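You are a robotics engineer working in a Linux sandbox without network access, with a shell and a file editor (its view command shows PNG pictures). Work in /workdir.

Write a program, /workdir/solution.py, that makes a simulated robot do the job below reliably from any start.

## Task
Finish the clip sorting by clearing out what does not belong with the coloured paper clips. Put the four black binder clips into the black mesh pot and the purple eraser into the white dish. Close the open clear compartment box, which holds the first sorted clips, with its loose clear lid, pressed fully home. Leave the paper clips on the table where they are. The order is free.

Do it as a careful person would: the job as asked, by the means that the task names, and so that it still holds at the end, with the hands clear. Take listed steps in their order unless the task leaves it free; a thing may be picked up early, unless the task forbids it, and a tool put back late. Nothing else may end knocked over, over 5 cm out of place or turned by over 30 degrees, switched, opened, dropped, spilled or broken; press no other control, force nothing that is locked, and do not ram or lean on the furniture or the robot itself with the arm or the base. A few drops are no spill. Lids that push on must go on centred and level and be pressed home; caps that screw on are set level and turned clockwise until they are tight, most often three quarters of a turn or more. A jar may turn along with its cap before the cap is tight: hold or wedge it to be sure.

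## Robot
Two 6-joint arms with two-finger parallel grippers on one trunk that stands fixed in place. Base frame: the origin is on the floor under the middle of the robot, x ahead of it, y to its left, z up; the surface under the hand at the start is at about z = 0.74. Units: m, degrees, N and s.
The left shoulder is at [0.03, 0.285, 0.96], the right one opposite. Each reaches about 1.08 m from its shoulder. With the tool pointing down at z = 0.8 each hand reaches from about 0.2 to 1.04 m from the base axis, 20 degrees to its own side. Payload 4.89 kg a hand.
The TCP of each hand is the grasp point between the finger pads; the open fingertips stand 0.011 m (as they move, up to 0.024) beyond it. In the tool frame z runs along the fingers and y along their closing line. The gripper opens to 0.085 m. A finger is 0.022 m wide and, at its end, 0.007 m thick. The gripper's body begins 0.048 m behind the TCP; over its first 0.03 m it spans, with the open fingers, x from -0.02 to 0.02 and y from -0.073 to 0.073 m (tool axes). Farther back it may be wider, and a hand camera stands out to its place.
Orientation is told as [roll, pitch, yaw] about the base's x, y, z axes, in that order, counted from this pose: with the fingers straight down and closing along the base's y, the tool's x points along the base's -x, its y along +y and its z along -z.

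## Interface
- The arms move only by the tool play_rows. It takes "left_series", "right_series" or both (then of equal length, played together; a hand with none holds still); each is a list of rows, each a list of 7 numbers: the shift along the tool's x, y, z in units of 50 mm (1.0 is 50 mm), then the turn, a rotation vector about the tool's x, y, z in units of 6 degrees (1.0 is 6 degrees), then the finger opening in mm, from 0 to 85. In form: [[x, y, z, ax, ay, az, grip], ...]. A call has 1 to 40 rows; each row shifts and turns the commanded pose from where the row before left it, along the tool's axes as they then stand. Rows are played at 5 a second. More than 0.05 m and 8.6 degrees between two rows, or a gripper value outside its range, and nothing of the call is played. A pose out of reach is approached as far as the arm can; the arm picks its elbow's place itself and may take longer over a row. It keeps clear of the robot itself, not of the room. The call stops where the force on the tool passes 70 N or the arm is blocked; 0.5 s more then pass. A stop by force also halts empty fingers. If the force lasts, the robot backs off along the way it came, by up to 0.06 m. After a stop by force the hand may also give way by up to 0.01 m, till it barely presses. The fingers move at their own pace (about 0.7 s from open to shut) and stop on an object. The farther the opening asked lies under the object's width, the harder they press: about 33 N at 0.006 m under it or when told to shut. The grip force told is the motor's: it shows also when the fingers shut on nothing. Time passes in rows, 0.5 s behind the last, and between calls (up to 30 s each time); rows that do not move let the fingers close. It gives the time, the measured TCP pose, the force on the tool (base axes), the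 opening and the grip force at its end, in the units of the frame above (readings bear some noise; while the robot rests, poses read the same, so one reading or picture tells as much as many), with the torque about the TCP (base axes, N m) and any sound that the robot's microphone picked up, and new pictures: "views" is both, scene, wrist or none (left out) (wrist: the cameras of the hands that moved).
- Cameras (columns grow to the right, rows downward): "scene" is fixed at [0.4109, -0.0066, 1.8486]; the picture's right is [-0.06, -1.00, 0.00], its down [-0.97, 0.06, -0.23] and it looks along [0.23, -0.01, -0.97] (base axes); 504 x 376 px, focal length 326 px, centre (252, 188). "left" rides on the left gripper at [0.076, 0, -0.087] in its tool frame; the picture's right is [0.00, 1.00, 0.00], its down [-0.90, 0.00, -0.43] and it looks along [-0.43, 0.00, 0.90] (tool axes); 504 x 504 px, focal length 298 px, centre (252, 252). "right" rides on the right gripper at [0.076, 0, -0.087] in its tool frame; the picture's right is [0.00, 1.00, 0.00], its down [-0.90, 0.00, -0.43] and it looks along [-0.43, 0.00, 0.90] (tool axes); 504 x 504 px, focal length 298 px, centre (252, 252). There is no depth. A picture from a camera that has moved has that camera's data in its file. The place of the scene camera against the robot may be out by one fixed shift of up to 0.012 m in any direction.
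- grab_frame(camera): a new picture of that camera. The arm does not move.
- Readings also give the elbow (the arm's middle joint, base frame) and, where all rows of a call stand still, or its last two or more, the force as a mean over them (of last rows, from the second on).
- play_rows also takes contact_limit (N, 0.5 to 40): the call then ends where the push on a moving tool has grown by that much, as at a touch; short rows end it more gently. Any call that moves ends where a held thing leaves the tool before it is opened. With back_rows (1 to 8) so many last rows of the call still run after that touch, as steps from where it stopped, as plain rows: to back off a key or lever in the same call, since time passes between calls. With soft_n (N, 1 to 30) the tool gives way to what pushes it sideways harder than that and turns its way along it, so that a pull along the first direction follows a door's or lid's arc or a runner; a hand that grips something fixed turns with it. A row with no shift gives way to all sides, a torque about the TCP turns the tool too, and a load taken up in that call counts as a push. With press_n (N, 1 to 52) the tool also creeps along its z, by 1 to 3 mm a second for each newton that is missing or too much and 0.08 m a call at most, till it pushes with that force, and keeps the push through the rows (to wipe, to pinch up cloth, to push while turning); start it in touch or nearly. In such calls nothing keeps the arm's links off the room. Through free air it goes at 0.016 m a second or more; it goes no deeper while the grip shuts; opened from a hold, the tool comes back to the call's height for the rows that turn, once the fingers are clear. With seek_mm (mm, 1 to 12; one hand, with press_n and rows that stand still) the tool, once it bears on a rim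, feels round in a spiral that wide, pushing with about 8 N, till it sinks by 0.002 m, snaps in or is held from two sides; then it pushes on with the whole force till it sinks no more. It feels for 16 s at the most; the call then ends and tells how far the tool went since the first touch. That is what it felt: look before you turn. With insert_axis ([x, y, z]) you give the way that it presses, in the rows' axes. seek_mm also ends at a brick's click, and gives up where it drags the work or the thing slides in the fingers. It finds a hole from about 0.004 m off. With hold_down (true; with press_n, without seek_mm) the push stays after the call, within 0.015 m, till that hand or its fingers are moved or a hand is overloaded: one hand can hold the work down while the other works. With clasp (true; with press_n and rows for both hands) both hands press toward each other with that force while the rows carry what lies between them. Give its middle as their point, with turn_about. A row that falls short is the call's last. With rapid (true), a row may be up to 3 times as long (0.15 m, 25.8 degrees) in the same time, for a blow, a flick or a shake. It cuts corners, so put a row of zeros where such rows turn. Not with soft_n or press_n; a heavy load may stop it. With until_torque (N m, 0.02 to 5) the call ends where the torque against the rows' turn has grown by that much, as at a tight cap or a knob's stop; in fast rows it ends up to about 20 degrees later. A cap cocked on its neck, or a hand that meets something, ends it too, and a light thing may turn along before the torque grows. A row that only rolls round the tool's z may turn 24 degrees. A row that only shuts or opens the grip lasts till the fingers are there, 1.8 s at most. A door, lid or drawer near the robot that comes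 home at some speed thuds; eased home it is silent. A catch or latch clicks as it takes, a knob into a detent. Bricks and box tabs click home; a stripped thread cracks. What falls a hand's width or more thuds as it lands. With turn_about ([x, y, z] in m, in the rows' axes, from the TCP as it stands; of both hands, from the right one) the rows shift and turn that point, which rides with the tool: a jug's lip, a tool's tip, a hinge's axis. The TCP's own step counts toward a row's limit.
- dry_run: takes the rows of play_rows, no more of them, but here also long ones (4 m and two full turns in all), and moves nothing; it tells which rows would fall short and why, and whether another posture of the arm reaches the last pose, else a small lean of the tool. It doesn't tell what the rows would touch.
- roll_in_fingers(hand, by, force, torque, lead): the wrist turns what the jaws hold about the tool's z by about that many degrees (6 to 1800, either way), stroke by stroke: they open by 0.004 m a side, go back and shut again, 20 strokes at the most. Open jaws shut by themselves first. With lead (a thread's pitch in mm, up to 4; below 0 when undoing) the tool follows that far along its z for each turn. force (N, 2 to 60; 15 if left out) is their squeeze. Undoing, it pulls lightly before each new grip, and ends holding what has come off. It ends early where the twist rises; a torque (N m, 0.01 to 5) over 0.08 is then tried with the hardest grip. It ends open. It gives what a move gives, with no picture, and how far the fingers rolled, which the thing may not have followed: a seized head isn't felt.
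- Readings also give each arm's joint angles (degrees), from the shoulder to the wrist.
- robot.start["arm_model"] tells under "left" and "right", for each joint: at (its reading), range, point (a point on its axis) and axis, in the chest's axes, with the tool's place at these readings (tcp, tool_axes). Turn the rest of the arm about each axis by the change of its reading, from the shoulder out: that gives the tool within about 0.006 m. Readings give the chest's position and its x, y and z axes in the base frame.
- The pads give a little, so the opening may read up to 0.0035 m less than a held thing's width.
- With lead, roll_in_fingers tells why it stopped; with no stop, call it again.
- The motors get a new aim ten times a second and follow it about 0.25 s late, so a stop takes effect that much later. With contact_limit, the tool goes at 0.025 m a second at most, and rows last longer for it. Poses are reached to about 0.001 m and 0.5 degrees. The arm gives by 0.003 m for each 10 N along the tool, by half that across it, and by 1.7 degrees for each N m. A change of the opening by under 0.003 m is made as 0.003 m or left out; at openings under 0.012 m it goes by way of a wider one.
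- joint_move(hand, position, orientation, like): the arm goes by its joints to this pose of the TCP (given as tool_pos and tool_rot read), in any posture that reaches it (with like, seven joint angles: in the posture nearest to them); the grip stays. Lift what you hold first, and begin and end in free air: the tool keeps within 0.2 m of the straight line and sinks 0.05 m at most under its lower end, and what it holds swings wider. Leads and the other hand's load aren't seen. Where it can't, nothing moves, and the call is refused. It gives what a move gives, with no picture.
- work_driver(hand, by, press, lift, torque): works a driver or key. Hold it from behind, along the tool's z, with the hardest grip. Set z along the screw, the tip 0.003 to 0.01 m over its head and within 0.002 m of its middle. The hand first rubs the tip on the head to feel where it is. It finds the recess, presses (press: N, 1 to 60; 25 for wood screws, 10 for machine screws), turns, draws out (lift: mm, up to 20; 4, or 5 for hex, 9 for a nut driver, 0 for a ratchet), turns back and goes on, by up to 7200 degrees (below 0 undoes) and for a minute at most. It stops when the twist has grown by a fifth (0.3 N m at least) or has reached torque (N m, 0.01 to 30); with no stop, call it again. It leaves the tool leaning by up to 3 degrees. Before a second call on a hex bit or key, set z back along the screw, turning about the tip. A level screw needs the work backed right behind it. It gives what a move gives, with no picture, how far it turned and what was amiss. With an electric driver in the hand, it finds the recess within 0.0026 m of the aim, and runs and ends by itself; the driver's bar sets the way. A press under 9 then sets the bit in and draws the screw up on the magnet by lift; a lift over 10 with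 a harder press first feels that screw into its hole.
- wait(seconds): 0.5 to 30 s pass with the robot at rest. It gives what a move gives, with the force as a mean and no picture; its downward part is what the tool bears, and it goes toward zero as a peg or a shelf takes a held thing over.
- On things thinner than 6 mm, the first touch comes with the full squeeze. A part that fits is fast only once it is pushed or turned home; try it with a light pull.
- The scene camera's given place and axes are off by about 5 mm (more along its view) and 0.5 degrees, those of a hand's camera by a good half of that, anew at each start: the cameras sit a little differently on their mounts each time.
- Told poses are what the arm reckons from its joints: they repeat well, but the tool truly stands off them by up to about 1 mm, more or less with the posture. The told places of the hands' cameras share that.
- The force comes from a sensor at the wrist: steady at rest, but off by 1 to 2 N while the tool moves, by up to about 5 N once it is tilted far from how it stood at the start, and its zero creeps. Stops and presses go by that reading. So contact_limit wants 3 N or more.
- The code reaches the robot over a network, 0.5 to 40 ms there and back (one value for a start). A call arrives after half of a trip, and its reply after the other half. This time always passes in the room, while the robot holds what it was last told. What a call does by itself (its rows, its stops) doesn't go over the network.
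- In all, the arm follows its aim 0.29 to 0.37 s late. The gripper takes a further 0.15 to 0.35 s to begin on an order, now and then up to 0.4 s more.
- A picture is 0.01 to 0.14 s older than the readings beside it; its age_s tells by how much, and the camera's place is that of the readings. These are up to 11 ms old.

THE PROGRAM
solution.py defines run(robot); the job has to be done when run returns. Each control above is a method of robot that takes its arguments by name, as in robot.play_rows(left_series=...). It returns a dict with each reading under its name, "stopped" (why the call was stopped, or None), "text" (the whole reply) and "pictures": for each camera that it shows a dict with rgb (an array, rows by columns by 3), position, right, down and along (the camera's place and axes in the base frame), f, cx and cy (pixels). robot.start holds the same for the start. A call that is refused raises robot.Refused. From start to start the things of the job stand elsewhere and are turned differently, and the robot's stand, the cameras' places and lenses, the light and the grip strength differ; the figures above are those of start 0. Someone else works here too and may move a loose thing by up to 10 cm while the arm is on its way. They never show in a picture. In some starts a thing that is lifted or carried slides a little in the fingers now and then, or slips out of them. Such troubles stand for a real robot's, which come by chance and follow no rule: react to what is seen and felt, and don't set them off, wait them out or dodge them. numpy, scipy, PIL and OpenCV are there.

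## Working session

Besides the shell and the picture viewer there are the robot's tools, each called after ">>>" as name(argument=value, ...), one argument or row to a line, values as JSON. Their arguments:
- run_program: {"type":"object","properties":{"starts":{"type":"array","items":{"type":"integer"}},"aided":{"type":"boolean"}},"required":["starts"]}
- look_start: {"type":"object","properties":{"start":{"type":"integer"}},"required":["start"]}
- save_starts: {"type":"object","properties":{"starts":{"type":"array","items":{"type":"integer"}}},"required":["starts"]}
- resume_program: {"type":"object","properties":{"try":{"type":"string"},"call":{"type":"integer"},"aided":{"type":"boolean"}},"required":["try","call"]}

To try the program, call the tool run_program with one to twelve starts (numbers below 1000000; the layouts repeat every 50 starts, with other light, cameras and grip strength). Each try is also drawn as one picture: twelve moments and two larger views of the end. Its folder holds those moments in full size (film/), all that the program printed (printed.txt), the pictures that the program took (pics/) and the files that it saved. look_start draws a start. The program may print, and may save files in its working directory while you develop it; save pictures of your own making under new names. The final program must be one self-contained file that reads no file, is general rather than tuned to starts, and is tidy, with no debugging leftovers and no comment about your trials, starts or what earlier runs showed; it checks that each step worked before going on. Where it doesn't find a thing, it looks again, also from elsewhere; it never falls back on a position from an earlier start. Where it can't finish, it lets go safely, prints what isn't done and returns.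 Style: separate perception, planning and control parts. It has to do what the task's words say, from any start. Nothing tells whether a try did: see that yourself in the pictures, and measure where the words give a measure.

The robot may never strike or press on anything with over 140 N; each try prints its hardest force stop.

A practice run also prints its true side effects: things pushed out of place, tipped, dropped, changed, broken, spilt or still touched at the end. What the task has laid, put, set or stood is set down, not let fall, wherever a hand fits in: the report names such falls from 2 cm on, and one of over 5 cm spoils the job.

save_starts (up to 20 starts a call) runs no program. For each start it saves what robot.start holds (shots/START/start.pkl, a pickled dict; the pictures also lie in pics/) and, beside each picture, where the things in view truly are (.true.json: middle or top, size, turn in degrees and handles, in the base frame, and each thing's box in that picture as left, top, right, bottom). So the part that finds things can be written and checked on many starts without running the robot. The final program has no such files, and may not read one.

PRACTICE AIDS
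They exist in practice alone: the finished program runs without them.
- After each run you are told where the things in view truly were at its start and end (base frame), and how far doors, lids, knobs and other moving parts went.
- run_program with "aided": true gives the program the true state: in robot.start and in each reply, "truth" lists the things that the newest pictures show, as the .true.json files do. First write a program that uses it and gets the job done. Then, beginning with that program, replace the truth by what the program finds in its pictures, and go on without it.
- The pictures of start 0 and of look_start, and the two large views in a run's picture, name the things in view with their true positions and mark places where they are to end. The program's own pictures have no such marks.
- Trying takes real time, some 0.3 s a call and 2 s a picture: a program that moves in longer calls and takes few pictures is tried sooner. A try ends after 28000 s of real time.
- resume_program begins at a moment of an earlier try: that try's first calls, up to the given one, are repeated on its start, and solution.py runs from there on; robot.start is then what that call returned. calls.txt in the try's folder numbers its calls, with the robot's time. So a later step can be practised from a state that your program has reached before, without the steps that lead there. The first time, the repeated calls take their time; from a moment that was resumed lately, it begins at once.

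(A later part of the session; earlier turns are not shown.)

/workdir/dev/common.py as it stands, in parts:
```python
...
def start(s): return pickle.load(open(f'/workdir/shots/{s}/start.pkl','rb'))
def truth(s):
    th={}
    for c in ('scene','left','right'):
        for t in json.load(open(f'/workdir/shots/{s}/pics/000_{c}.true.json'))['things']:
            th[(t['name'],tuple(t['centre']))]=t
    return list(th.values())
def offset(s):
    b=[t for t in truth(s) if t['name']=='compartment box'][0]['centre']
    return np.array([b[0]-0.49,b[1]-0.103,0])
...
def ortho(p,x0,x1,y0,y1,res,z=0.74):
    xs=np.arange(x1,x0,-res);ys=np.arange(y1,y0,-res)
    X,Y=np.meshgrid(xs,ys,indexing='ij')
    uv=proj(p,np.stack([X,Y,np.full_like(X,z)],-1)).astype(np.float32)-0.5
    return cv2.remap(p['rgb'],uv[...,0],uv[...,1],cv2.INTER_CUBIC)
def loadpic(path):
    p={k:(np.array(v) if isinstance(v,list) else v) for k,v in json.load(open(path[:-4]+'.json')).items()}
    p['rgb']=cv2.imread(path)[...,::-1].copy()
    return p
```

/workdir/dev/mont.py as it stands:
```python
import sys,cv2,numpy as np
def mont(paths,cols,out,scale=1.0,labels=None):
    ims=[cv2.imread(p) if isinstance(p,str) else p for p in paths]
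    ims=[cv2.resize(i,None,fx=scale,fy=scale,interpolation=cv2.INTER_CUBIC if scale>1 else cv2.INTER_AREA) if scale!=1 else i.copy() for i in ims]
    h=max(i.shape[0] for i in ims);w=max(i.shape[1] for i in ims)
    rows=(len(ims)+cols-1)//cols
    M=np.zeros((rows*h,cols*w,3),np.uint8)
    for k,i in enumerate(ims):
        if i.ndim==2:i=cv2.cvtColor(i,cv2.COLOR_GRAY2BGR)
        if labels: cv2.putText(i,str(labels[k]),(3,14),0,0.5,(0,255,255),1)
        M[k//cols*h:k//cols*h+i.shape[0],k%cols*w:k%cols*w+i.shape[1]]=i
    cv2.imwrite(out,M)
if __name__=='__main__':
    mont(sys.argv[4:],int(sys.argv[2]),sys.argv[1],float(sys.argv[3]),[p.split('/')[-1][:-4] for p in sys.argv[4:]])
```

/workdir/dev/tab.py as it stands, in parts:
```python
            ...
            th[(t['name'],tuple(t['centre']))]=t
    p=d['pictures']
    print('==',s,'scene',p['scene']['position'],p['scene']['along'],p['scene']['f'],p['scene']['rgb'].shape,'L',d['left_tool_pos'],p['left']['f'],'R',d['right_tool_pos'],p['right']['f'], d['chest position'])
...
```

```bash
cd /workdir; cat > dev/med.py <<'E'
import sys; sys.path.insert(0,'dev')
from common import *
ims=[]
R=0.0025
for s in range(30):
    o=offset(s); p=start(s)['pictures']['scene']
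    im=ortho(p,0.35+o[0],1.45+o[0],-0.8+o[1],0.8+o[1],R).astype(np.float32)
    im[im.sum(-1)==0]=np.nan
    ims.append(im[:440,:640])
M=np.nan_to_num(np.stack([np.nanmedian([i[...,c] for i in ims],0) for c in range(3)],-1)).astype(np.uint8)[...,::-1].copy()
M=cv2.resize(M,None,fx=2,fy=2,interpolation=cv2.INTER_CUBIC)
col={'binder clip':(0,0,0),'eraser':(255,0,200),'pen pot':(0,255,0),'weighing dish':(255,255,255),'box lid':(255,255,0)}
for s in range(30):
    o=offset(s)
    for t in truth(s):
        if t['name'] in col:
            c=np.array(t['centre'])-o
            cv2.circle(M,(int((0.8-c[1])/0.00125),int((1.45-c[0])/0.00125)),4,col[t['name']],-1)
for x in np.arange(0.4,1.45,0.1):
    r=int((1.45-x)/0.00125);cv2.line(M,(0,r),(1280,r),(120,120,120),1);cv2.putText(M,f'{x:.1f}',(2,r),0,0.5,(0,255,255))
for y in np.arange(-0.7,0.8,0.1):
    r=int((0.8-y)/0.00125);cv2.line(M,(r,0),(r,880),(120,120,120),1);cv2.putText(M,f'{y:.1f}',(r,870),0,0.5,(0,255,255))
cv2.imwrite('view/med.png',M)
for s in range(30):
    o=offset(s); T=truth(s)
    g=lambda n:[t['centre'][:2] for t in T if t['name']==n]
    print(s,o[:2].round(2),'er',g('eraser'),'dish',g('weighing dish'),'dR %.3f'%np.hypot(*(np.array(g('weighing dish')[0])-[0.06,-0.42])),'pot',g('pen pot'),[ (t['name'],t['centre'],t.get('size')) for t in T if 'board' in t['name']])
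E
python3 dev/med.py 2>/dev/null
```

```text
0 [0. 0.] er [[1.001, 0.213]] dish [[0.994, -0.27]] dR 0.946 pot [[0.61, -0.233]] []
1 [0. 0.] er [[0.722, 0.258]] dish [[0.902, -0.257]] dR 0.858 pot [[0.64, -0.151]] []
2 [0.05 0.05] er [[0.992, 0.286]] dish [[1.099, -0.218]] dR 1.058 pot [[0.608, -0.289]] []
3 [0. 0.] er [[0.987, 0.199]] dish [[0.796, -0.115]] dR 0.797 pot [[0.599, -0.269]] []
4 [0.05 0.  ] er [[0.807, 0.122]] dish [[1.029, -0.299]] dR 0.977 pot [[0.575, -0.204]] []
5 [ 0.   -0.05] er [[0.724, -0.094]] dish [[1.042, -0.246]] dR 0.997 pot [[0.494, -0.271]] []
6 [-0.15 -0.05] er [[0.791, 0.188]] dish [[0.92, -0.192]] dR 0.890 pot [[0.58, -0.18]] [('short cardboard screen', [0.888, -0.546, 0.935], [0.248, 0.397, 0.39])]
7 [-0.05  0.  ] er [[0.928, 0.18]] dish [[0.954, -0.203]] dR 0.920 pot [[0.532, -0.344]] []
8 [0. 0.] er [[0.899, 0.25]] dish [[1.05, -0.299]] dR 0.997 pot [[0.55, -0.31]] []
9 [0.05 0.05] er [[0.81, 0.313]] dish [[1.068, -0.168]] dR 1.039 pot [[0.557, -0.179]] []
10 [0. 0.] er [[0.784, 0.269]] dish [[1.078, -0.227]] dR 1.036 pot [[0.541, -0.285]] []
11 [0. 0.] er [[0.791, 0.156]] dish [[1.043, -0.238]] dR 1.000 pot [[0.575, -0.258]] []
12 [-0.15 -0.05] er [[0.605, 0.116]] dish [[0.921, -0.088]] dR 0.923 pot [[0.522, -0.183]] [('blue-edged board', [0.987, 0.275, 0.948], None)]
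13 [0. 0.] er [[0.834, 0.098]] dish [[1.023, -0.069]] dR 1.025 pot [[0.738, -0.145]] []
14 [-0.05  0.05] er [[0.772, 0.334]] dish [[0.944, -0.117]] dR 0.934 pot [[0.547, -0.17]] [('blue-edged board', [1.087, 0.375, 0.948], None)]
15 [0. 0.] er [[0.789, -0.125]] dish [[0.927, -0.302]] dR 0.875 pot [[0.613, -0.215]] []
16 [-0.05 -0.05] er [[0.889, 0.178]] dish [[0.993, -0.264]] dR 0.946 pot [[0.498, -0.397]] []
17 [-0.1  0. ] er [[0.739, 0.272]] dish [[0.94, -0.145]] dR 0.922 pot [[0.53, -0.232]] []
18 [-0.05  0.  ] er [[0.67, 0.115]] dish [[0.994, -0.08]] dR 0.994 pot [[0.434, -0.271]] []
19 [0.05 0.  ] er [[0.784, -0.037]] dish [[0.948, -0.264]] dR 0.902 pot [[0.524, -0.246]] []
20 [ 0.   -0.05] er [[0.989, 0.131]] dish [[0.877, -0.327]] dR 0.822 pot [[0.535, -0.365]] []
21 [0. 0.] er [[0.732, 0.241]] dish [[0.915, -0.2]] dR 0.883 pot [[0.687, -0.138]] []
22 [ 0.   -0.05] er [[0.829, 0.053]] dish [[1.022, -0.239]] dR 0.979 pot [[0.767, -0.181]] []
23 [0.   0.05] er [[0.797, -0.028]] dish [[1.062, -0.077]] dR 1.059 pot [[0.694, -0.028]] []
24 [0.   0.05] er [[0.97, 0.258]] dish [[0.993, -0.156]] dR 0.970 pot [[0.593, -0.28]] []
25 [0. 0.] er [[0.74, -0.111]] dish [[1.058, -0.278]] dR 1.008 pot [[0.575, -0.338]] []
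26 [ 0.   -0.05] er [[1.012, 0.095]] dish [[0.949, -0.289]] dR 0.899 pot [[0.604, -0.379]] []
27 [ 0.   -0.05] er [[0.97, 0.151]] dish [[0.976, -0.258]] dR 0.930 pot [[0.537, -0.208]] []
28 [-0.05  0.  ] er [[0.936, 0.175]] dish [[0.959, -0.274]] dR 0.911 pot [[0.661, -0.107]] []
29 [0. 0.] er [[0.835, 0.222]] dish [[0.99, -0.228]] dR 0.950 pot [[0.667, -0.108]] []
```

View /workdir/view/med.png

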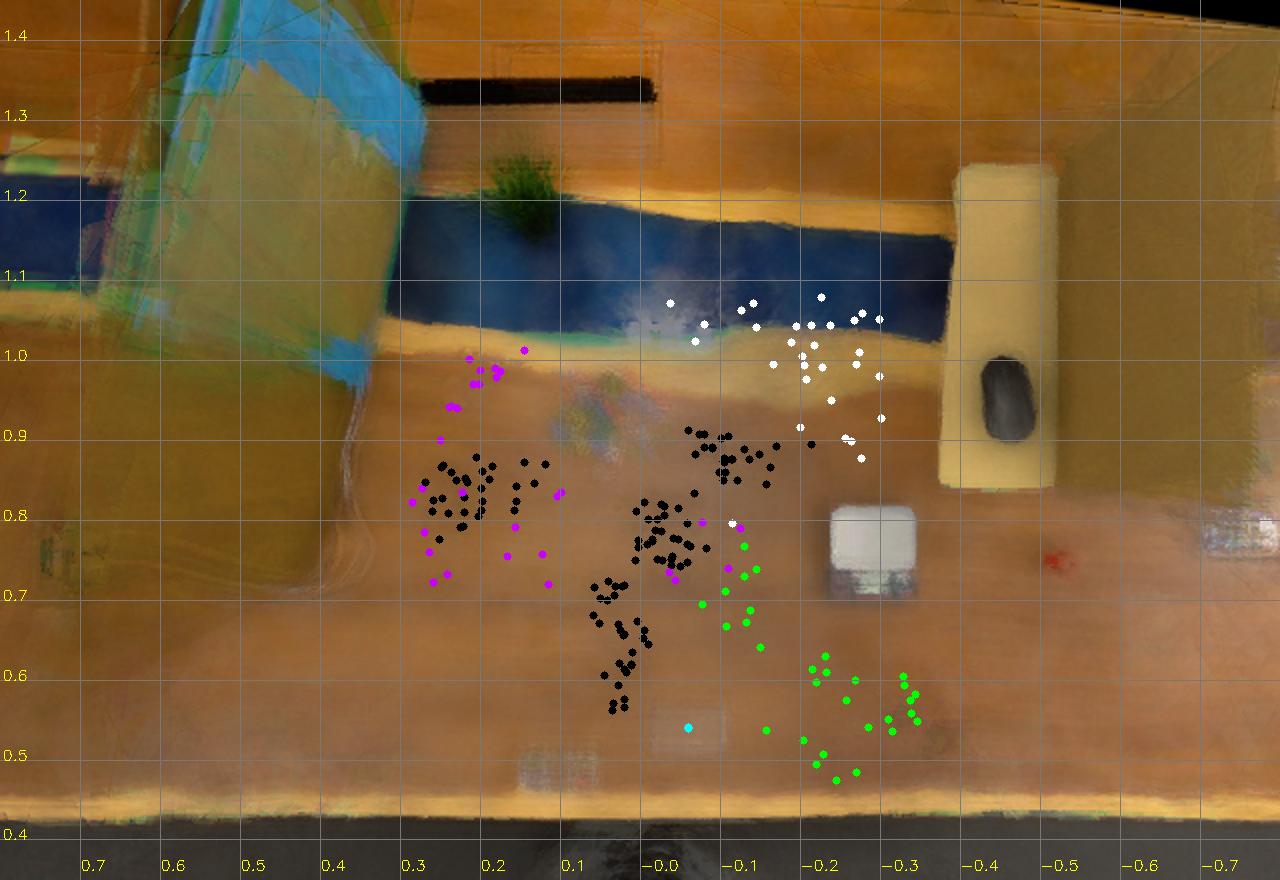

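```bash
cd /workdir; cat > dev/lib0.py <<'E'
import numpy as np, cv2, pickle
from scipy.spatial.transform import Rotation as Rot
DOWN=np.diag([-1.0,1.0,-1.0])
def rpy(r,p,y): return Rot.from_euler('xyz',[r,p,y],degrees=True).as_matrix()@DOWN
class Arm:
    def __init__(s,robot,side,hub):
        s.r=robot;s.side=side;s.hub=hub;s.grip=85
    @property
    def p(s): return np.array(s.hub['last'][s.side+'_tool_pos'])
    @property
    def R(s): return rpy(*s.hub['last'][s.side+'_tool_rot'])
    def rows(s,p,R,grip,step=0.045,turn=8):
        p0,R0=s.p,s.R
        rv=Rot.from_matrix(R0.T@R).as_rotvec()
        n=int(max(1,np.ceil(np.linalg.norm(p-p0)/step),np.ceil(np.degrees(np.linalg.norm(rv))/turn)))
        out=[];Rk=R0
        for k in range(n):
            out.append([*(Rk.T@(p-p0)/n/0.05),*(np.degrees(rv)/n/6),grip])
            Rk=Rk@Rot.from_rotvec(rv/n).as_matrix()
        return [[float(v) for v in r] for r in out]
    def play(s,rows,**k):
        r=s.r.play_rows(**{s.side+'_series':rows},**k); s.hub['last']=r
        return r
    def go(s,p,R=None,grip=None,step=0.045,**k):
        p=np.array(p,float);R=s.R if R is None else R
        if grip is not None:s.grip=grip
        rows=s.rows(p,R,s.grip,step)
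        for i in range(0,len(rows),40):
            r=s.play(rows[i:i+40],**k)
            if r['stopped']:break
        print(s.side,'go',p.round(4),'err',((s.p-p)*1000).round(1),np.degrees(Rot.from_matrix(s.R.T@R).as_rotvec()).round(2),'F',r[s.side+'_contact_force'],'w',r[s.side+'_gripper_width'],'t',r['time_s'],r['stopped'])
        return r
    def close(s,g,n=1,**k):
        s.grip=g;r=s.play([[0,0,0,0,0,0,g]]*n,**k)
        print(s.side,'grip',g,r[s.side+'_gripper_width'],r[s.side+'_gripper_force'],r[s.side+'_contact_force'],r['stopped']);return r
    def cam_at(s,target,dist,R):
        al=R@np.array([-0.2,0,0.98]); c=np.array(target)-al*dist
        return c-R@np.array([0.076,0,-0.087])
    def pic(s):
        return s.r.grab_frame(camera=s.side)
E
cat dev/lib0.py > solution.py; cat >> solution.py <<'E'
def run(robot):
    hub={'last':robot.start}
    L=Arm(robot,'left',hub);Rr=Arm(robot,'right',hub)
    T=robot.start['truth']
    print(type(T),str(T)[:300])
    def look(a,t,d,R):
        a.go(a.cam_at(t,d,R),R); r=a.pic(); return r
    r=look(L,[0.49,0.103,0.75],0.16,rpy(0,0,0)); print(r.keys(), r['text'])
    look(L,[0.49,0.103,0.75],0.16,rpy(0,0,90))
    look(L,[0.49,0.103,0.75],0.15,rpy(0,30,90))
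    look(L,[0.54,-0.06,0.745],0.16,rpy(0,0,90))
    look(L,[0.54,-0.06,0.745],0.15,rpy(0,0,0))
    look(L,[0.662,0.024,0.748],0.15,rpy(0,0,0))
    look(L,[0.662,0.024,0.748],0.15,rpy(0,-20,0))
    look(L,[0.769,-0.009,0.748],0.15,rpy(0,-20,0))
    L.go([0.6,0.15,1.0],rpy(0,0,0))
    L.pic()
    look(Rr,[0.61,-0.233,0.838],0.17,rpy(0,0,0))
    Rr.go([0.9,-0.27,0.88],rpy(0,-10,0));Rr.pic()
    Rr.go([0.6,-0.2,1.0],rpy(0,0,0))
    Rr.go([0.6,-0.1,0.98],rpy(60,0,0));Rr.pic()
    L.close(17);Rr.pic()
    L.go([0.6,0.15,1.0],rpy(0,0,90));Rr.pic()
    L.close(85);Rr.pic()
    L.close(32);Rr.pic()
    L.close(17);Rr.pic()
    L.close(0);Rr.pic()
    print(robot.dry_run(right_series=[[-12,0,0,0,0,0,85]])['text'])
E
```

```text
(no output)
```

>>> run_program(
  starts=[0],
  aided=true,
)

```text
start 0: the program ran to its end; ended at 38 s after 38 calls; force stops 0; side effects: none; picture: runs/004_start0/film.png
truly, at the start (base frame, m): compartment box middle [0.49, 0.103, 0.75], turned -90.0 degrees; binder clip middle [0.849, -0.104, 0.748], turned -92.0 degrees; pen pot middle [0.61, -0.233, 0.789], turned 86.0 degrees; binder clip middle [0.769, -0.009, 0.748], turned -139.0 degrees; binder clip middle [0.81, 0.26, 0.748], turned -178.0 degrees; binder clip middle [0.662, 0.024, 0.748], turned -162.0 degrees; eraser middle [1.001, 0.213, 0.746], turned -164.0 degrees; weighing dish middle [0.994, -0.27, 0.752], turned -13.0 degrees; tare key middle [0.718, -0.325, 0.757], slid to -0.0 (shut 0.0, open 0.002); power key middle [0.718, -0.245, 0.757], slid to -0.0 (shut 0.0, open 0.002); counting scale middle [0.76, -0.285, 0.751], turned -90.0 degrees; paper clip middle [0.503, 0.13, 0.743], turned -90.0 degrees; paper clip middle [0.477, 0.131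, 0.743], turned -90.0 degrees; paper clip middle [0.503, 0.069, 0.743], turned -90.0 degrees; paper clip middle [0.477, 0.069, 0.743], turned -90.0 degrees; pick-up magnet middle [0.75, -0.51, 0.77], turned -90.0 degrees
truly, at the end (base frame, m): compartment box middle [0.49, 0.103, 0.75], turned -90.0 degrees; binder clip middle [0.849, -0.104, 0.748], turned -92.0 degrees; pen pot middle [0.61, -0.233, 0.789], turned 86.0 degrees; binder clip middle [0.769, -0.009, 0.748], turned -139.0 degrees; binder clip middle [0.81, 0.26, 0.748], turned -178.0 degrees; binder clip middle [0.662, 0.024, 0.748], turned -162.0 degrees; eraser middle [1.001, 0.213, 0.746], turned -164.0 degrees; weighing dish middle [0.994, -0.27, 0.752], turned -13.0 degrees; box lid middle [0.54, -0.06, 0.743], turned -90.0 degrees; paper clip middle [0.503, 0.13, 0.743], turned -90.0 degrees; paper clip middle [0.477, 0.131, 0.743], turned -90.0 degrees; paper clip middle [0.503, 0.069, 0.743], turned -90.0 degrees; paper clip middle [0.477, 0.069, 0.743], turned -90.0 degrees; counting scale middle [0.76, -0.285, 0.751], turned -90.0 degrees; paper clip middle [0.862, 0.05, 0.741], turned -85.0 degrees; paper clip middle [0.887, -0.012, 0.741], turned -140.0 degrees
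truly, parts that move: tare key slides from 0 (shut) to 2 (open) mm: -0 at the start, -0 to -0 on the way, -0 at the end; power key slides from 0 (shut) to 2 (open) mm: -0 at the start, -0 to -0 on the way, -0 at the end
<class 'list'> [{'name': 'compartment box', 'centre': [0.49, 0.103, 0.75], 'size': [0.099, 0.055, 0.021], 'yaw': -90.0, 'tilt': 0, 'foot_top_z': [0.74, 0.761]}, {'name': 'binder clip', 'centre': [0.849, -0.104, 0.748], 'size': [0.032, 0.053, 0.017], 'yaw': -92.0, 'tilt': 0, 'foot_top_z': [0.74, 0.757]}, {'name': '
left go [0.534  0.103  0.8198] err [ 0.  -0.4 -0.1] [ 0.1 -0.1 -0. ] F [-0.3, -0.3, -0.3] w 0.0853 t 2.1 None
dict_keys(['stopped', 'text', 'taken', 'truth', 'pictures']) taken
left go [0.49   0.147  0.8198] err [-0.2  0.2 -0. ] [-0.3 -0.1  0. ] F [-0.2, -0.1, -0.2] w 0.0853 t 5.2 None
left go [0.49   0.1728 0.779 ] err [-0.3 -0.1 -0.2] [ 0.25  0.1  -0.09] F [-0.8, -0.3, 0.4] w 0.0853 t 6.8 None
left go [ 0.54   -0.016   0.8148] err [ 0.3  0.2 -0.1] [ 0.1 -0.1  0.2] F [-0.4, 0.3, -0.3] w 0.0853 t 8.7 None
left go [ 0.586 -0.06   0.805] err [0.2 0.3 0.1] [ 0.3 -0.2  0.1] F [-0.5, 0.1, -0.2] w 0.0853 t 11.9 None
left go [0.708 0.024 0.808] err [0.6 0.4 0.4] [-0.3  0.1  0.1] F [-0.3, -0.4, -0.4] w 0.0853 t 13.4 None
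left go [0.6847 0.024  0.8201] err [-0.7 -0.1  0.6] [ 0.1   0.2  -0.28] F [0.6, -1.4, -0.8] w 0.0853 t 14.8 None
left go [ 0.7917 -0.009   0.8201] err [ 1.   0.  -1.3] [-0.13 -0.2  -0.09] F [0.8, -1.4, -0.5] w 0.0853 t 16.1 None
left go [0.6  0.15 1.  ] err [-1.1 -0.7 -0.5] [-0.2  0.2  0.2] F [-0.2, 0.1, -0.4] w 0.0853 t 18.2 None
right go [ 0.652  -0.233   0.9176] err [ 0.  -0.3  0.2] [-0.1  0.   0. ] F [0.5, -0.3, 0.1] w 0.0853 t 20.0 None
right go [ 0.9  -0.27  0.88] err [-0.3  0.   0. ] [ 0.08 -0.3  -0.1 ] F [0.9, -0.1, 0.4] w 0.0853 t 21.9 None
right go [ 0.6 -0.2  1. ] err [-1.4 -0.9 -1.7] [-0.   0.4 -0.2] F [0.2, -0.3, 0.2] w 0.0853 t 24.3 None
right go [ 0.6  -0.1   0.98] err [0.6 0.  0.1] [-0.2  -0.12  0.19] F [0.3, 2.0, 5.5] w 0.0853 t 26.6 None
left grip 17 0.0177 0.1 [0.0, 0.2, -0.3] None
left go [0.6  0.15 1.  ] err [-0.1 -0.1 -0.1] [ 0.   0.  -0.1] F [-0.4, -0.3, -0.3] w 0.0177 t 31.6 None
left grip 85 0.0853 0.1 [-0.3, -0.2, -0.4] None
left grip 32 0.0316 0.1 [-0.4, -0.3, -0.5] None
left grip 17 0.0167 0.0 [-0.4, -0.3, -0.3] None
left grip 0 0.0 26.7 [-0.6, -0.2, -0.3] None
right hand would fall short: row 1 (row 1: joint 3 at its end (1 is at the shoulder); short by 0.232 m and 0.0 degrees; no clear posture reaches the last pose from here)
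```

```bash
cd /workdir; ls runs/004_start0 runs/004_start0/pics | head -70; P=$(ls runs/004_start0/pics/*.png | grep -v 000_); python3 dev/mont.py view/a.png 3 1 $(echo "$P" | head -9);  python3 dev/mont.py view/b.png 3 1 $(echo "$P" | tail -n +10)
```

```text
runs/004_start0:
calls.txt
film
film.png
pics
printed.txt
solution.py

runs/004_start0/pics:
000_left.json
000_left.png
000_right.json
000_right.png
000_scene.json
000_scene.png
002_left.json
002_left.png
005_left.json
005_left.png
007_left.json
007_left.png
009_left.json
009_left.png
012_left.json
012_left.png
014_left.json
014_left.png
016_left.json
016_left.png
018_left.json
018_left.png
021_left.json
021_left.png
023_right.json
023_right.png
025_right.json
025_right.png
029_right.json
029_right.png
031_right.json
031_right.png
034_right.json
034_right.png
036_right.json
036_right.png
038_right.json
038_right.png
040_right.json
040_right.png
043_right.json
043_right.png
```

View /workdir/view/a.png

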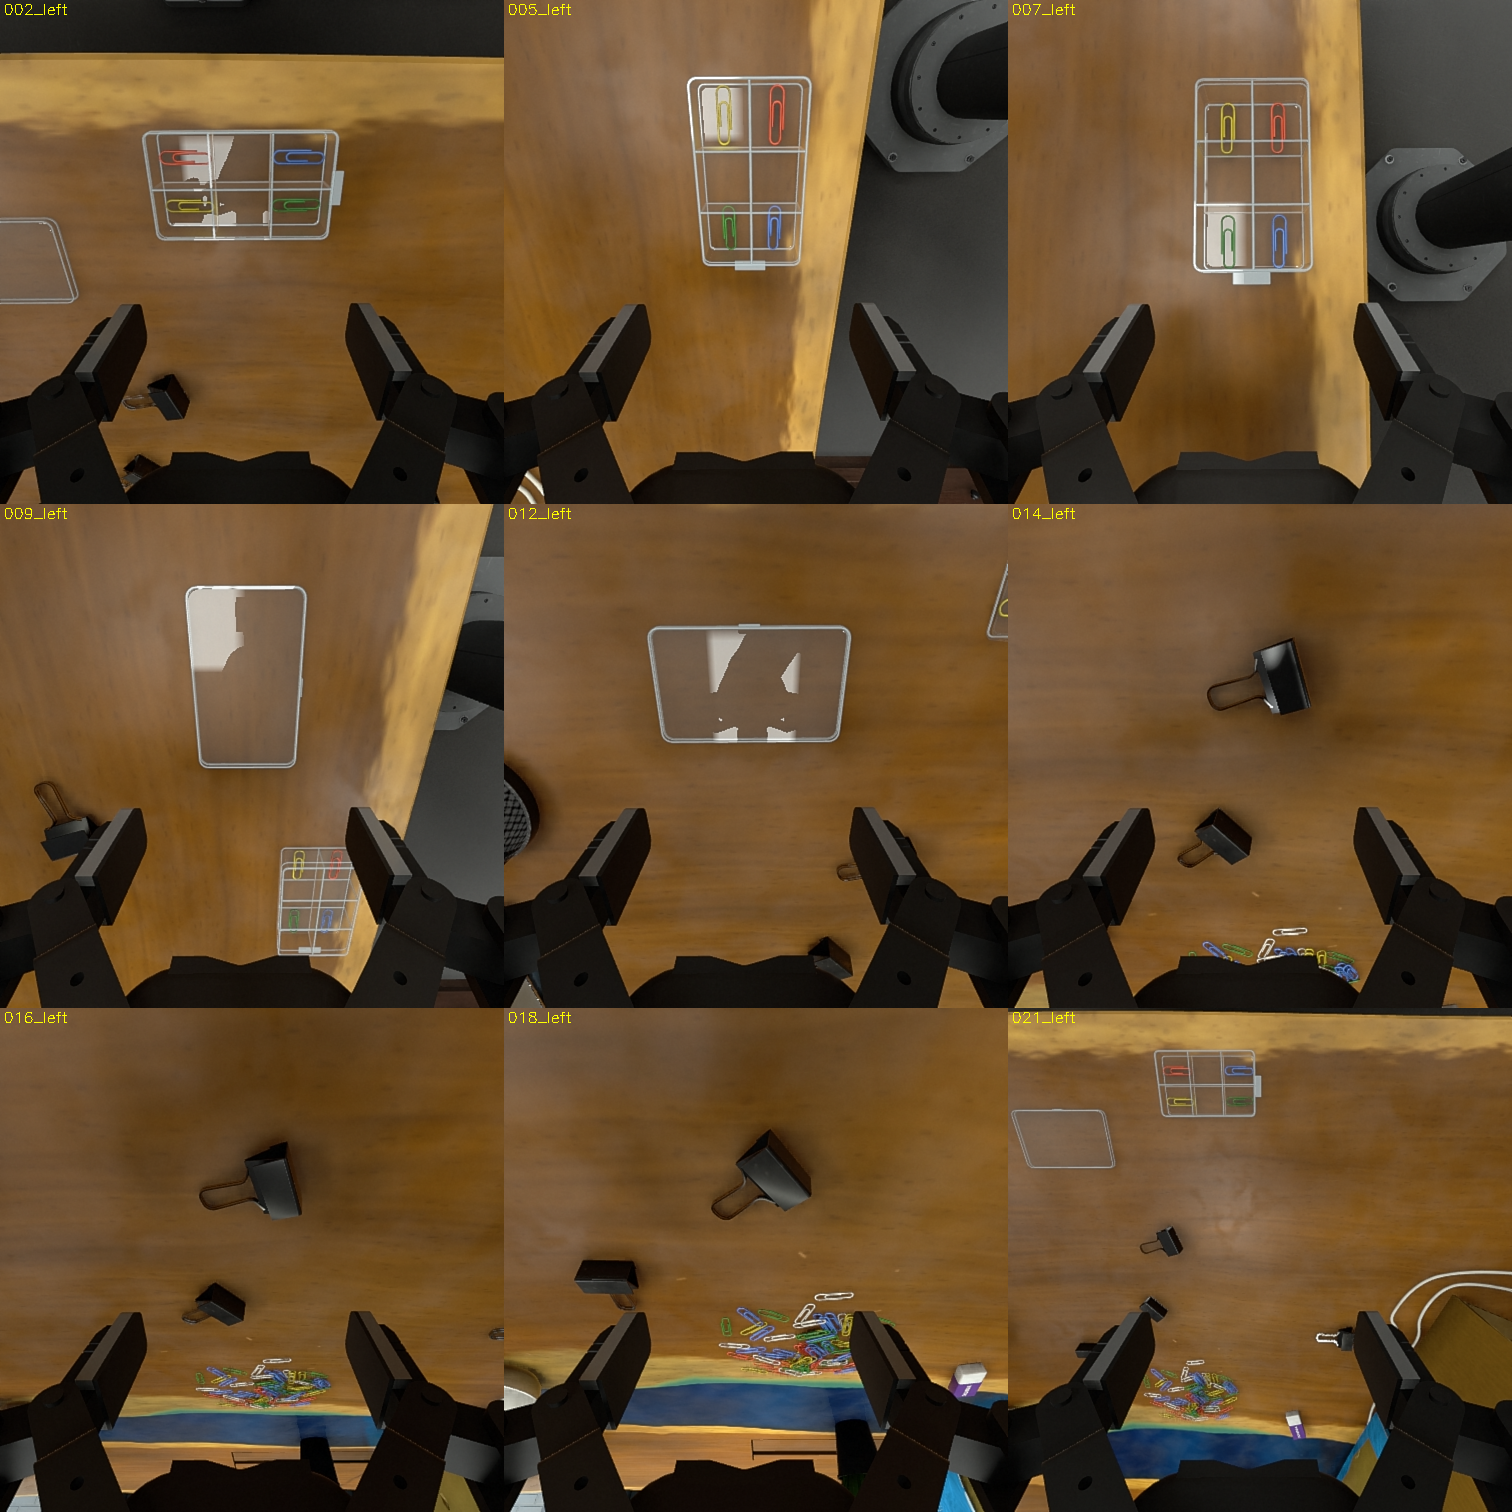

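View /workdir/view/b.png

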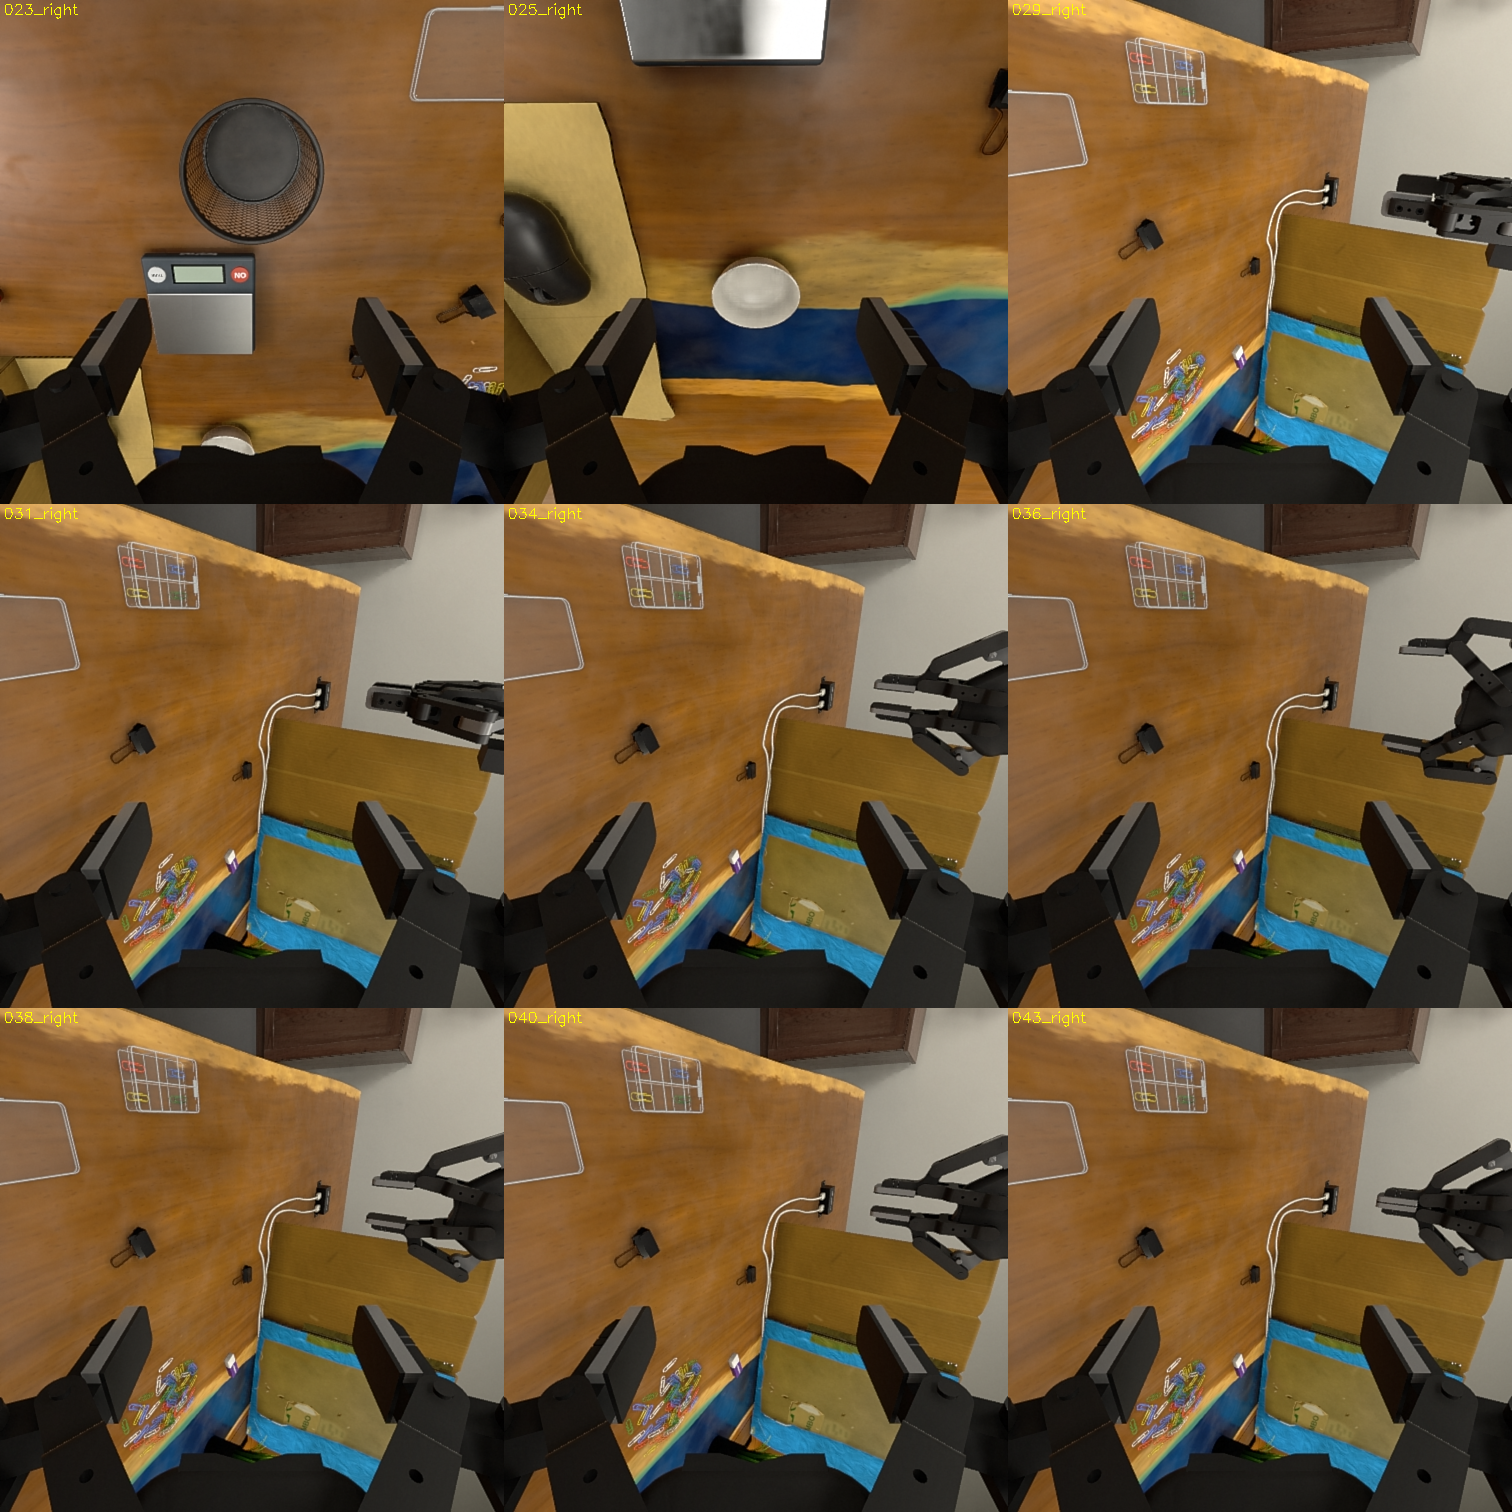

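```bash
cd /workdir; python3 - <<'E'
import sys; sys.path.insert(0,'dev')
from common import *
from mont import mont
d='runs/004_start0/pics/'
def o(n,c,z,h=0.065,res=0.0002):
    p=loadpic(d+n+'.png'); im=ortho(p,c[0]-h,c[0]+h,c[1]-h,c[1]+h,res,z)[...,::-1].copy()
    for k in range(-6,7):
        q=int((h+k*0.01)/res); cv2.line(im,(q,0),(q,10),(0,255,255));cv2.line(im,(0,q),(10,q),(0,255,255))
    return im
mont([o('002_left',(0.49,0.103),0.761),o('007_left',(0.49,0.103),0.761),o('012_left',(0.54,-0.06),0.746),o('009_left',(0.54,-0.06),0.746)],2,'view/a.png')
E
```

```text
(no output)
```

View /workdir/view/a.png

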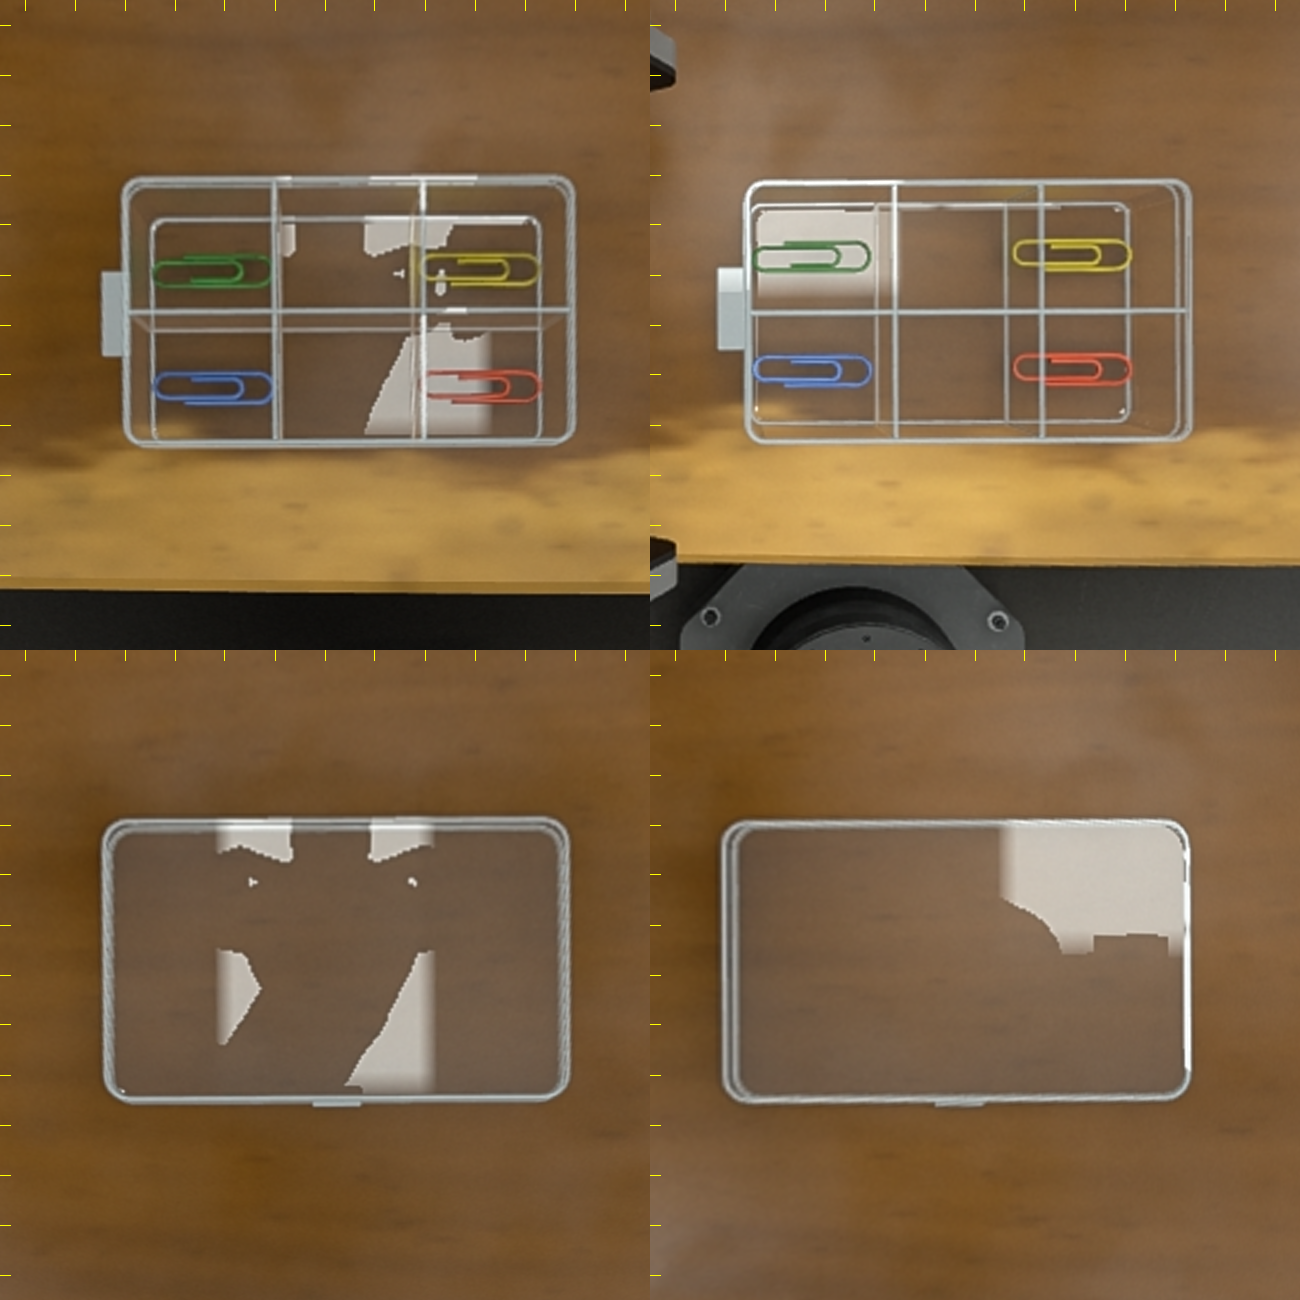

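```bash
cd /workdir; cat dev/lib0.py > solution.py; cat >> solution.py <<'E'
def aim(cam,target,xdir):
    z=np.array(target,float)-cam; z/=np.linalg.norm(z)
    x=np.array(xdir,float); x-=z*(x@z); x/=np.linalg.norm(x)
    C=np.stack([x,np.cross(z,x),z],1)
    R=C@Rot.from_euler('y',15,degrees=True).as_matrix()
    return np.array(cam)-R@np.array([0.076,0,-0.087]),R
def show(r,*names):
    print('   ',[ {k:v for k,v in t.items() if k!='box'} for t in r['truth'] if t['name'] in names])
def run(robot):
    hub={'last':robot.start}
    L=Arm(robot,'left',hub);Rr=Arm(robot,'right',hub)
    R=rpy(0,0,90)
    L.go([0.54,-0.06,0.80],R,grip=70)
    r=L.go([0.54,-0.06,0.75],R,contact_limit=4); print(r['text'])
    p=L.p
    L.go(p+[0,0,0.004]); show(L.pic(),'box lid')
    L.close(50); show(L.pic(),'box lid')
    L.go([0.54,-0.06,0.80]); show(L.pic(),'box lid')
    L.go([0.54,0.1,0.93]); show(L.pic(),'box lid')
    p,RR=aim(np.array([0.62,-0.08,0.93]),[0.54,0.1,0.91],[0,0,1]); print(p,RR)
    Rr.go([0.62,-0.2,1.0],rpy(0,0,-70))
    Rr.go([0.62,-0.12,0.95],RR)
    Rr.go(p,RR); show(Rr.pic(),'box lid')
    L.go([0.54,0.1,0.93],rpy(0,0,20)); Rr.pic()
    L.go([0.54,0.1,1.0],rpy(0,0,20)); Rr.pic()
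    p,RR=aim(np.array([0.62,-0.08,0.9]),[0.49,0.1,0.76],[0,0,1]); print(p,RR)
    Rr.go(p,RR); Rr.pic()
    L.go([0.49,0.1,0.85],R);L.pic()
    L.go([0.49,0.1,0.79],R);show(L.pic(),'box lid','compartment box');Rr.pic()
    for z in np.arange(0.785,0.772,-0.001):
        r=L.go([0.49,0.1,z],R)
        if r['left_contact_force'][2]>2:break
    show(L.pic(),'box lid','compartment box');Rr.pic()
    r=L.play([[0,0,0,0,0,0,50]]*10,press_n=8);print(r['text'])
    show(L.pic(),'box lid','compartment box');Rr.pic()
    r=L.play([[0,0,0,0,0,0,50]]*10,press_n=20);print(r['text'])
    show(L.pic(),'box lid','compartment box');Rr.pic()
    L.close(75)
    L.go([0.49,0.147,0.82],R);show(L.pic(),'box lid','compartment box');Rr.pic()
E
```

```text
(no output)
```

>>> run_program(
  starts=[0],
  aided=true,
)

```text
start 0: the program ran to its end; ended at 45 s after 46 calls; force stops 0; side effects: none; picture: runs/005_start0/film.png
truly, at the start (base frame, m): compartment box middle [0.49, 0.103, 0.75], turned -90.0 degrees; binder clip middle [0.849, -0.104, 0.748], turned -92.0 degrees; pen pot middle [0.61, -0.233, 0.789], turned 86.0 degrees; binder clip middle [0.769, -0.009, 0.748], turned -139.0 degrees; binder clip middle [0.81, 0.26, 0.748], turned -178.0 degrees; binder clip middle [0.662, 0.024, 0.748], turned -162.0 degrees; eraser middle [1.001, 0.213, 0.746], turned -164.0 degrees; weighing dish middle [0.994, -0.27, 0.752], turned -13.0 degrees; tare key middle [0.718, -0.325, 0.757], slid to -0.0 (shut 0.0, open 0.002); power key middle [0.718, -0.245, 0.757], slid to -0.0 (shut 0.0, open 0.002); counting scale middle [0.76, -0.285, 0.751], turned -90.0 degrees; paper clip middle [0.503, 0.13, 0.743], turned -90.0 degrees; paper clip middle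 [0.477, 0.131, 0.743], turned -90.0 degrees; paper clip middle [0.503, 0.069, 0.743], turned -90.0 degrees; paper clip middle [0.477, 0.069, 0.743], turned -90.0 degrees; pick-up magnet middle [0.75, -0.51, 0.77], turned -90.0 degrees
truly, at the end (base frame, m): compartment box middle [0.491, 0.102, 0.75], turned -90.0 degrees; binder clip middle [0.849, -0.104, 0.748], turned -92.0 degrees; pen pot middle [0.599, -0.232, 0.789], turned 89.0 degrees; binder clip middle [0.769, -0.009, 0.748], turned -139.0 degrees; binder clip middle [0.81, 0.26, 0.748], turned -178.0 degrees; binder clip middle [0.662, 0.024, 0.748], turned -162.0 degrees; eraser middle [1.001, 0.213, 0.746], turned -164.0 degrees; weighing dish middle [0.994, -0.27, 0.752], turned -13.0 degrees; box lid middle [0.491, 0.099, 0.76], turned -90.0 degrees; paper clip middle [0.477, 0.129, 0.743], turned -90.0 degrees; paper clip middle [0.504, 0.129, 0.743], turned -90.0 degrees; paper clip middle [0.477, 0.068, 0.743], turned -90.0 degrees; paper clip middle [0.504, 0.068, 0.743], turned -90.0 degrees; counting scale middle [0.76, -0.285, 0.751], turned -90.0 degrees
truly, parts that move: tare key slides from 0 (shut) to 2 (open) mm: -0 at the start, -0 to -0 on the way, -0 at the end; power key slides from 0 (shut) to 2 (open) mm: -0 at the start, -0 to -0 on the way, -0 at the end
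.2
left_joint angles: [22.3, 26.9, 0.0, 117.9, 145.2, 90.0, 112.2]
left_elbow: [0.2351, 0.3411, 1.3387]
right_tool_pos: [0.5853, -0.031, 0.8015]
right_tool_rot: [-0.4, 73.1, -54.5]
right_contact_force: [-1.2, 1.8, 5.1]
right_mean force: [-1.12, 1.61, 5.11]
right_moment: [-0.61, -0.47, 0.11]
right_gripper_width: 0.0853
right_gripper_force: 0.0
right_joint angles: [5.8, 52.2, 0.0, 80.0, 73.4, 34.2, 26.8]
right_elbow: [0.393, -0.379, 1.2209]
left joints allow a turn about the tool's z of: [280.0, -60.0]
chest position: [-0.0, -0.0, 0.9599]
chest axes: [[1.0, 0.0, 0.0001], [0.0, 1.0, 0.0], [-0.0001, 0.0, 1.0]]
    [{'name': 'compartment box', 'centre': [0.49, 0.102, 0.75], 'size': [0.099, 0.055, 0.021], 'yaw': -90.0, 'tilt': 0, 'foot_top_z': [0.74, 0.761]}, {'name': 'box lid', 'centre': [0.49, 0.099, 0.761], 'size': [0.097, 0.059, 0.006], 'yaw': -90.0, 'tilt': 0, 'foot_top_z': [0.758, 0.764]}]
time_s: 41.4
left_tool_pos: [0.4905, 0.099, 0.7762]
left_tool_rot: [-0.5, 0.2, 89.9]
left_contact_force: [-0.8, 0.7, 19.7]
left_mean force: [-1.14, 0.51, 17.87]
left_moment: [0.09, 0.0, 0.02]
left_gripper_width: 0.0588
left_gripper_force: 33.0
left_joint angles: [22.3, 27.1, 0.0, 117.9, 145.5, 90.0, 112.2]
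left_elbow: [0.236, 0.34, 1.338]
right_tool_pos: [0.585, -0.0311, 0.8019]
right_tool_rot: [-0.3, 73.0, -54.4]
right_contact_force: [-1.3, 1.8, 5.1]
right_mean force: [-1.1, 1.57, 5.12]
right_moment: [-0.62, -0.49, 0.08]
right_gripper_width: 0.0853
right_gripper_force: 0.0
right_joint angles: [5.8, 52.1, 0.0, 80.0, 73.4, 34.2, 26.8]
right_elbow: [0.393, -0.379, 1.2209]
left joints allow a turn about the tool's z of: [280.0, -60.0]
chest position: [-0.0002, -0.0, 0.9599]
chest axes: [[1.0, 0.0, 0.0003], [0.0, 1.0, 0.0], [-0.0003, 0.0, 1.0]]
heard: snap
    [{'name': 'compartment box', 'centre': [0.491, 0.101, 0.75], 'size': [0.099, 0.055, 0.021], 'yaw': -90.0, 'tilt': 0, 'foot_top_z': [0.74, 0.761]}, {'name': 'box lid', 'centre': [0.491, 0.098, 0.759], 'size': [0.097, 0.059, 0.006], 'yaw': -90.0, 'tilt': 0, 'foot_top_z': [0.756, 0.762]}]
left grip 75 0.0748 0.0 [0.0, -0.6, -0.3] None
left go [0.49  0.147 0.82 ] err [-0.7  0.9 -8.2] [0.2 0.3 0.4] F [-0.2, 0.2, -0.1] w 0.0748 t 44.8 None
    [{'name': 'compartment box', 'centre': [0.491, 0.102, 0.75], 'size': [0.099, 0.055, 0.021], 'yaw': -90.0, 'tilt': 0, 'foot_top_z': [0.74, 0.761]}, {'name': 'box lid', 'centre': [0.491, 0.099, 0.76], 'size': [0.097, 0.059, 0.006], 'yaw': -90.0, 'tilt': 0, 'foot_top_z': [0.757, 0.763]}]
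```

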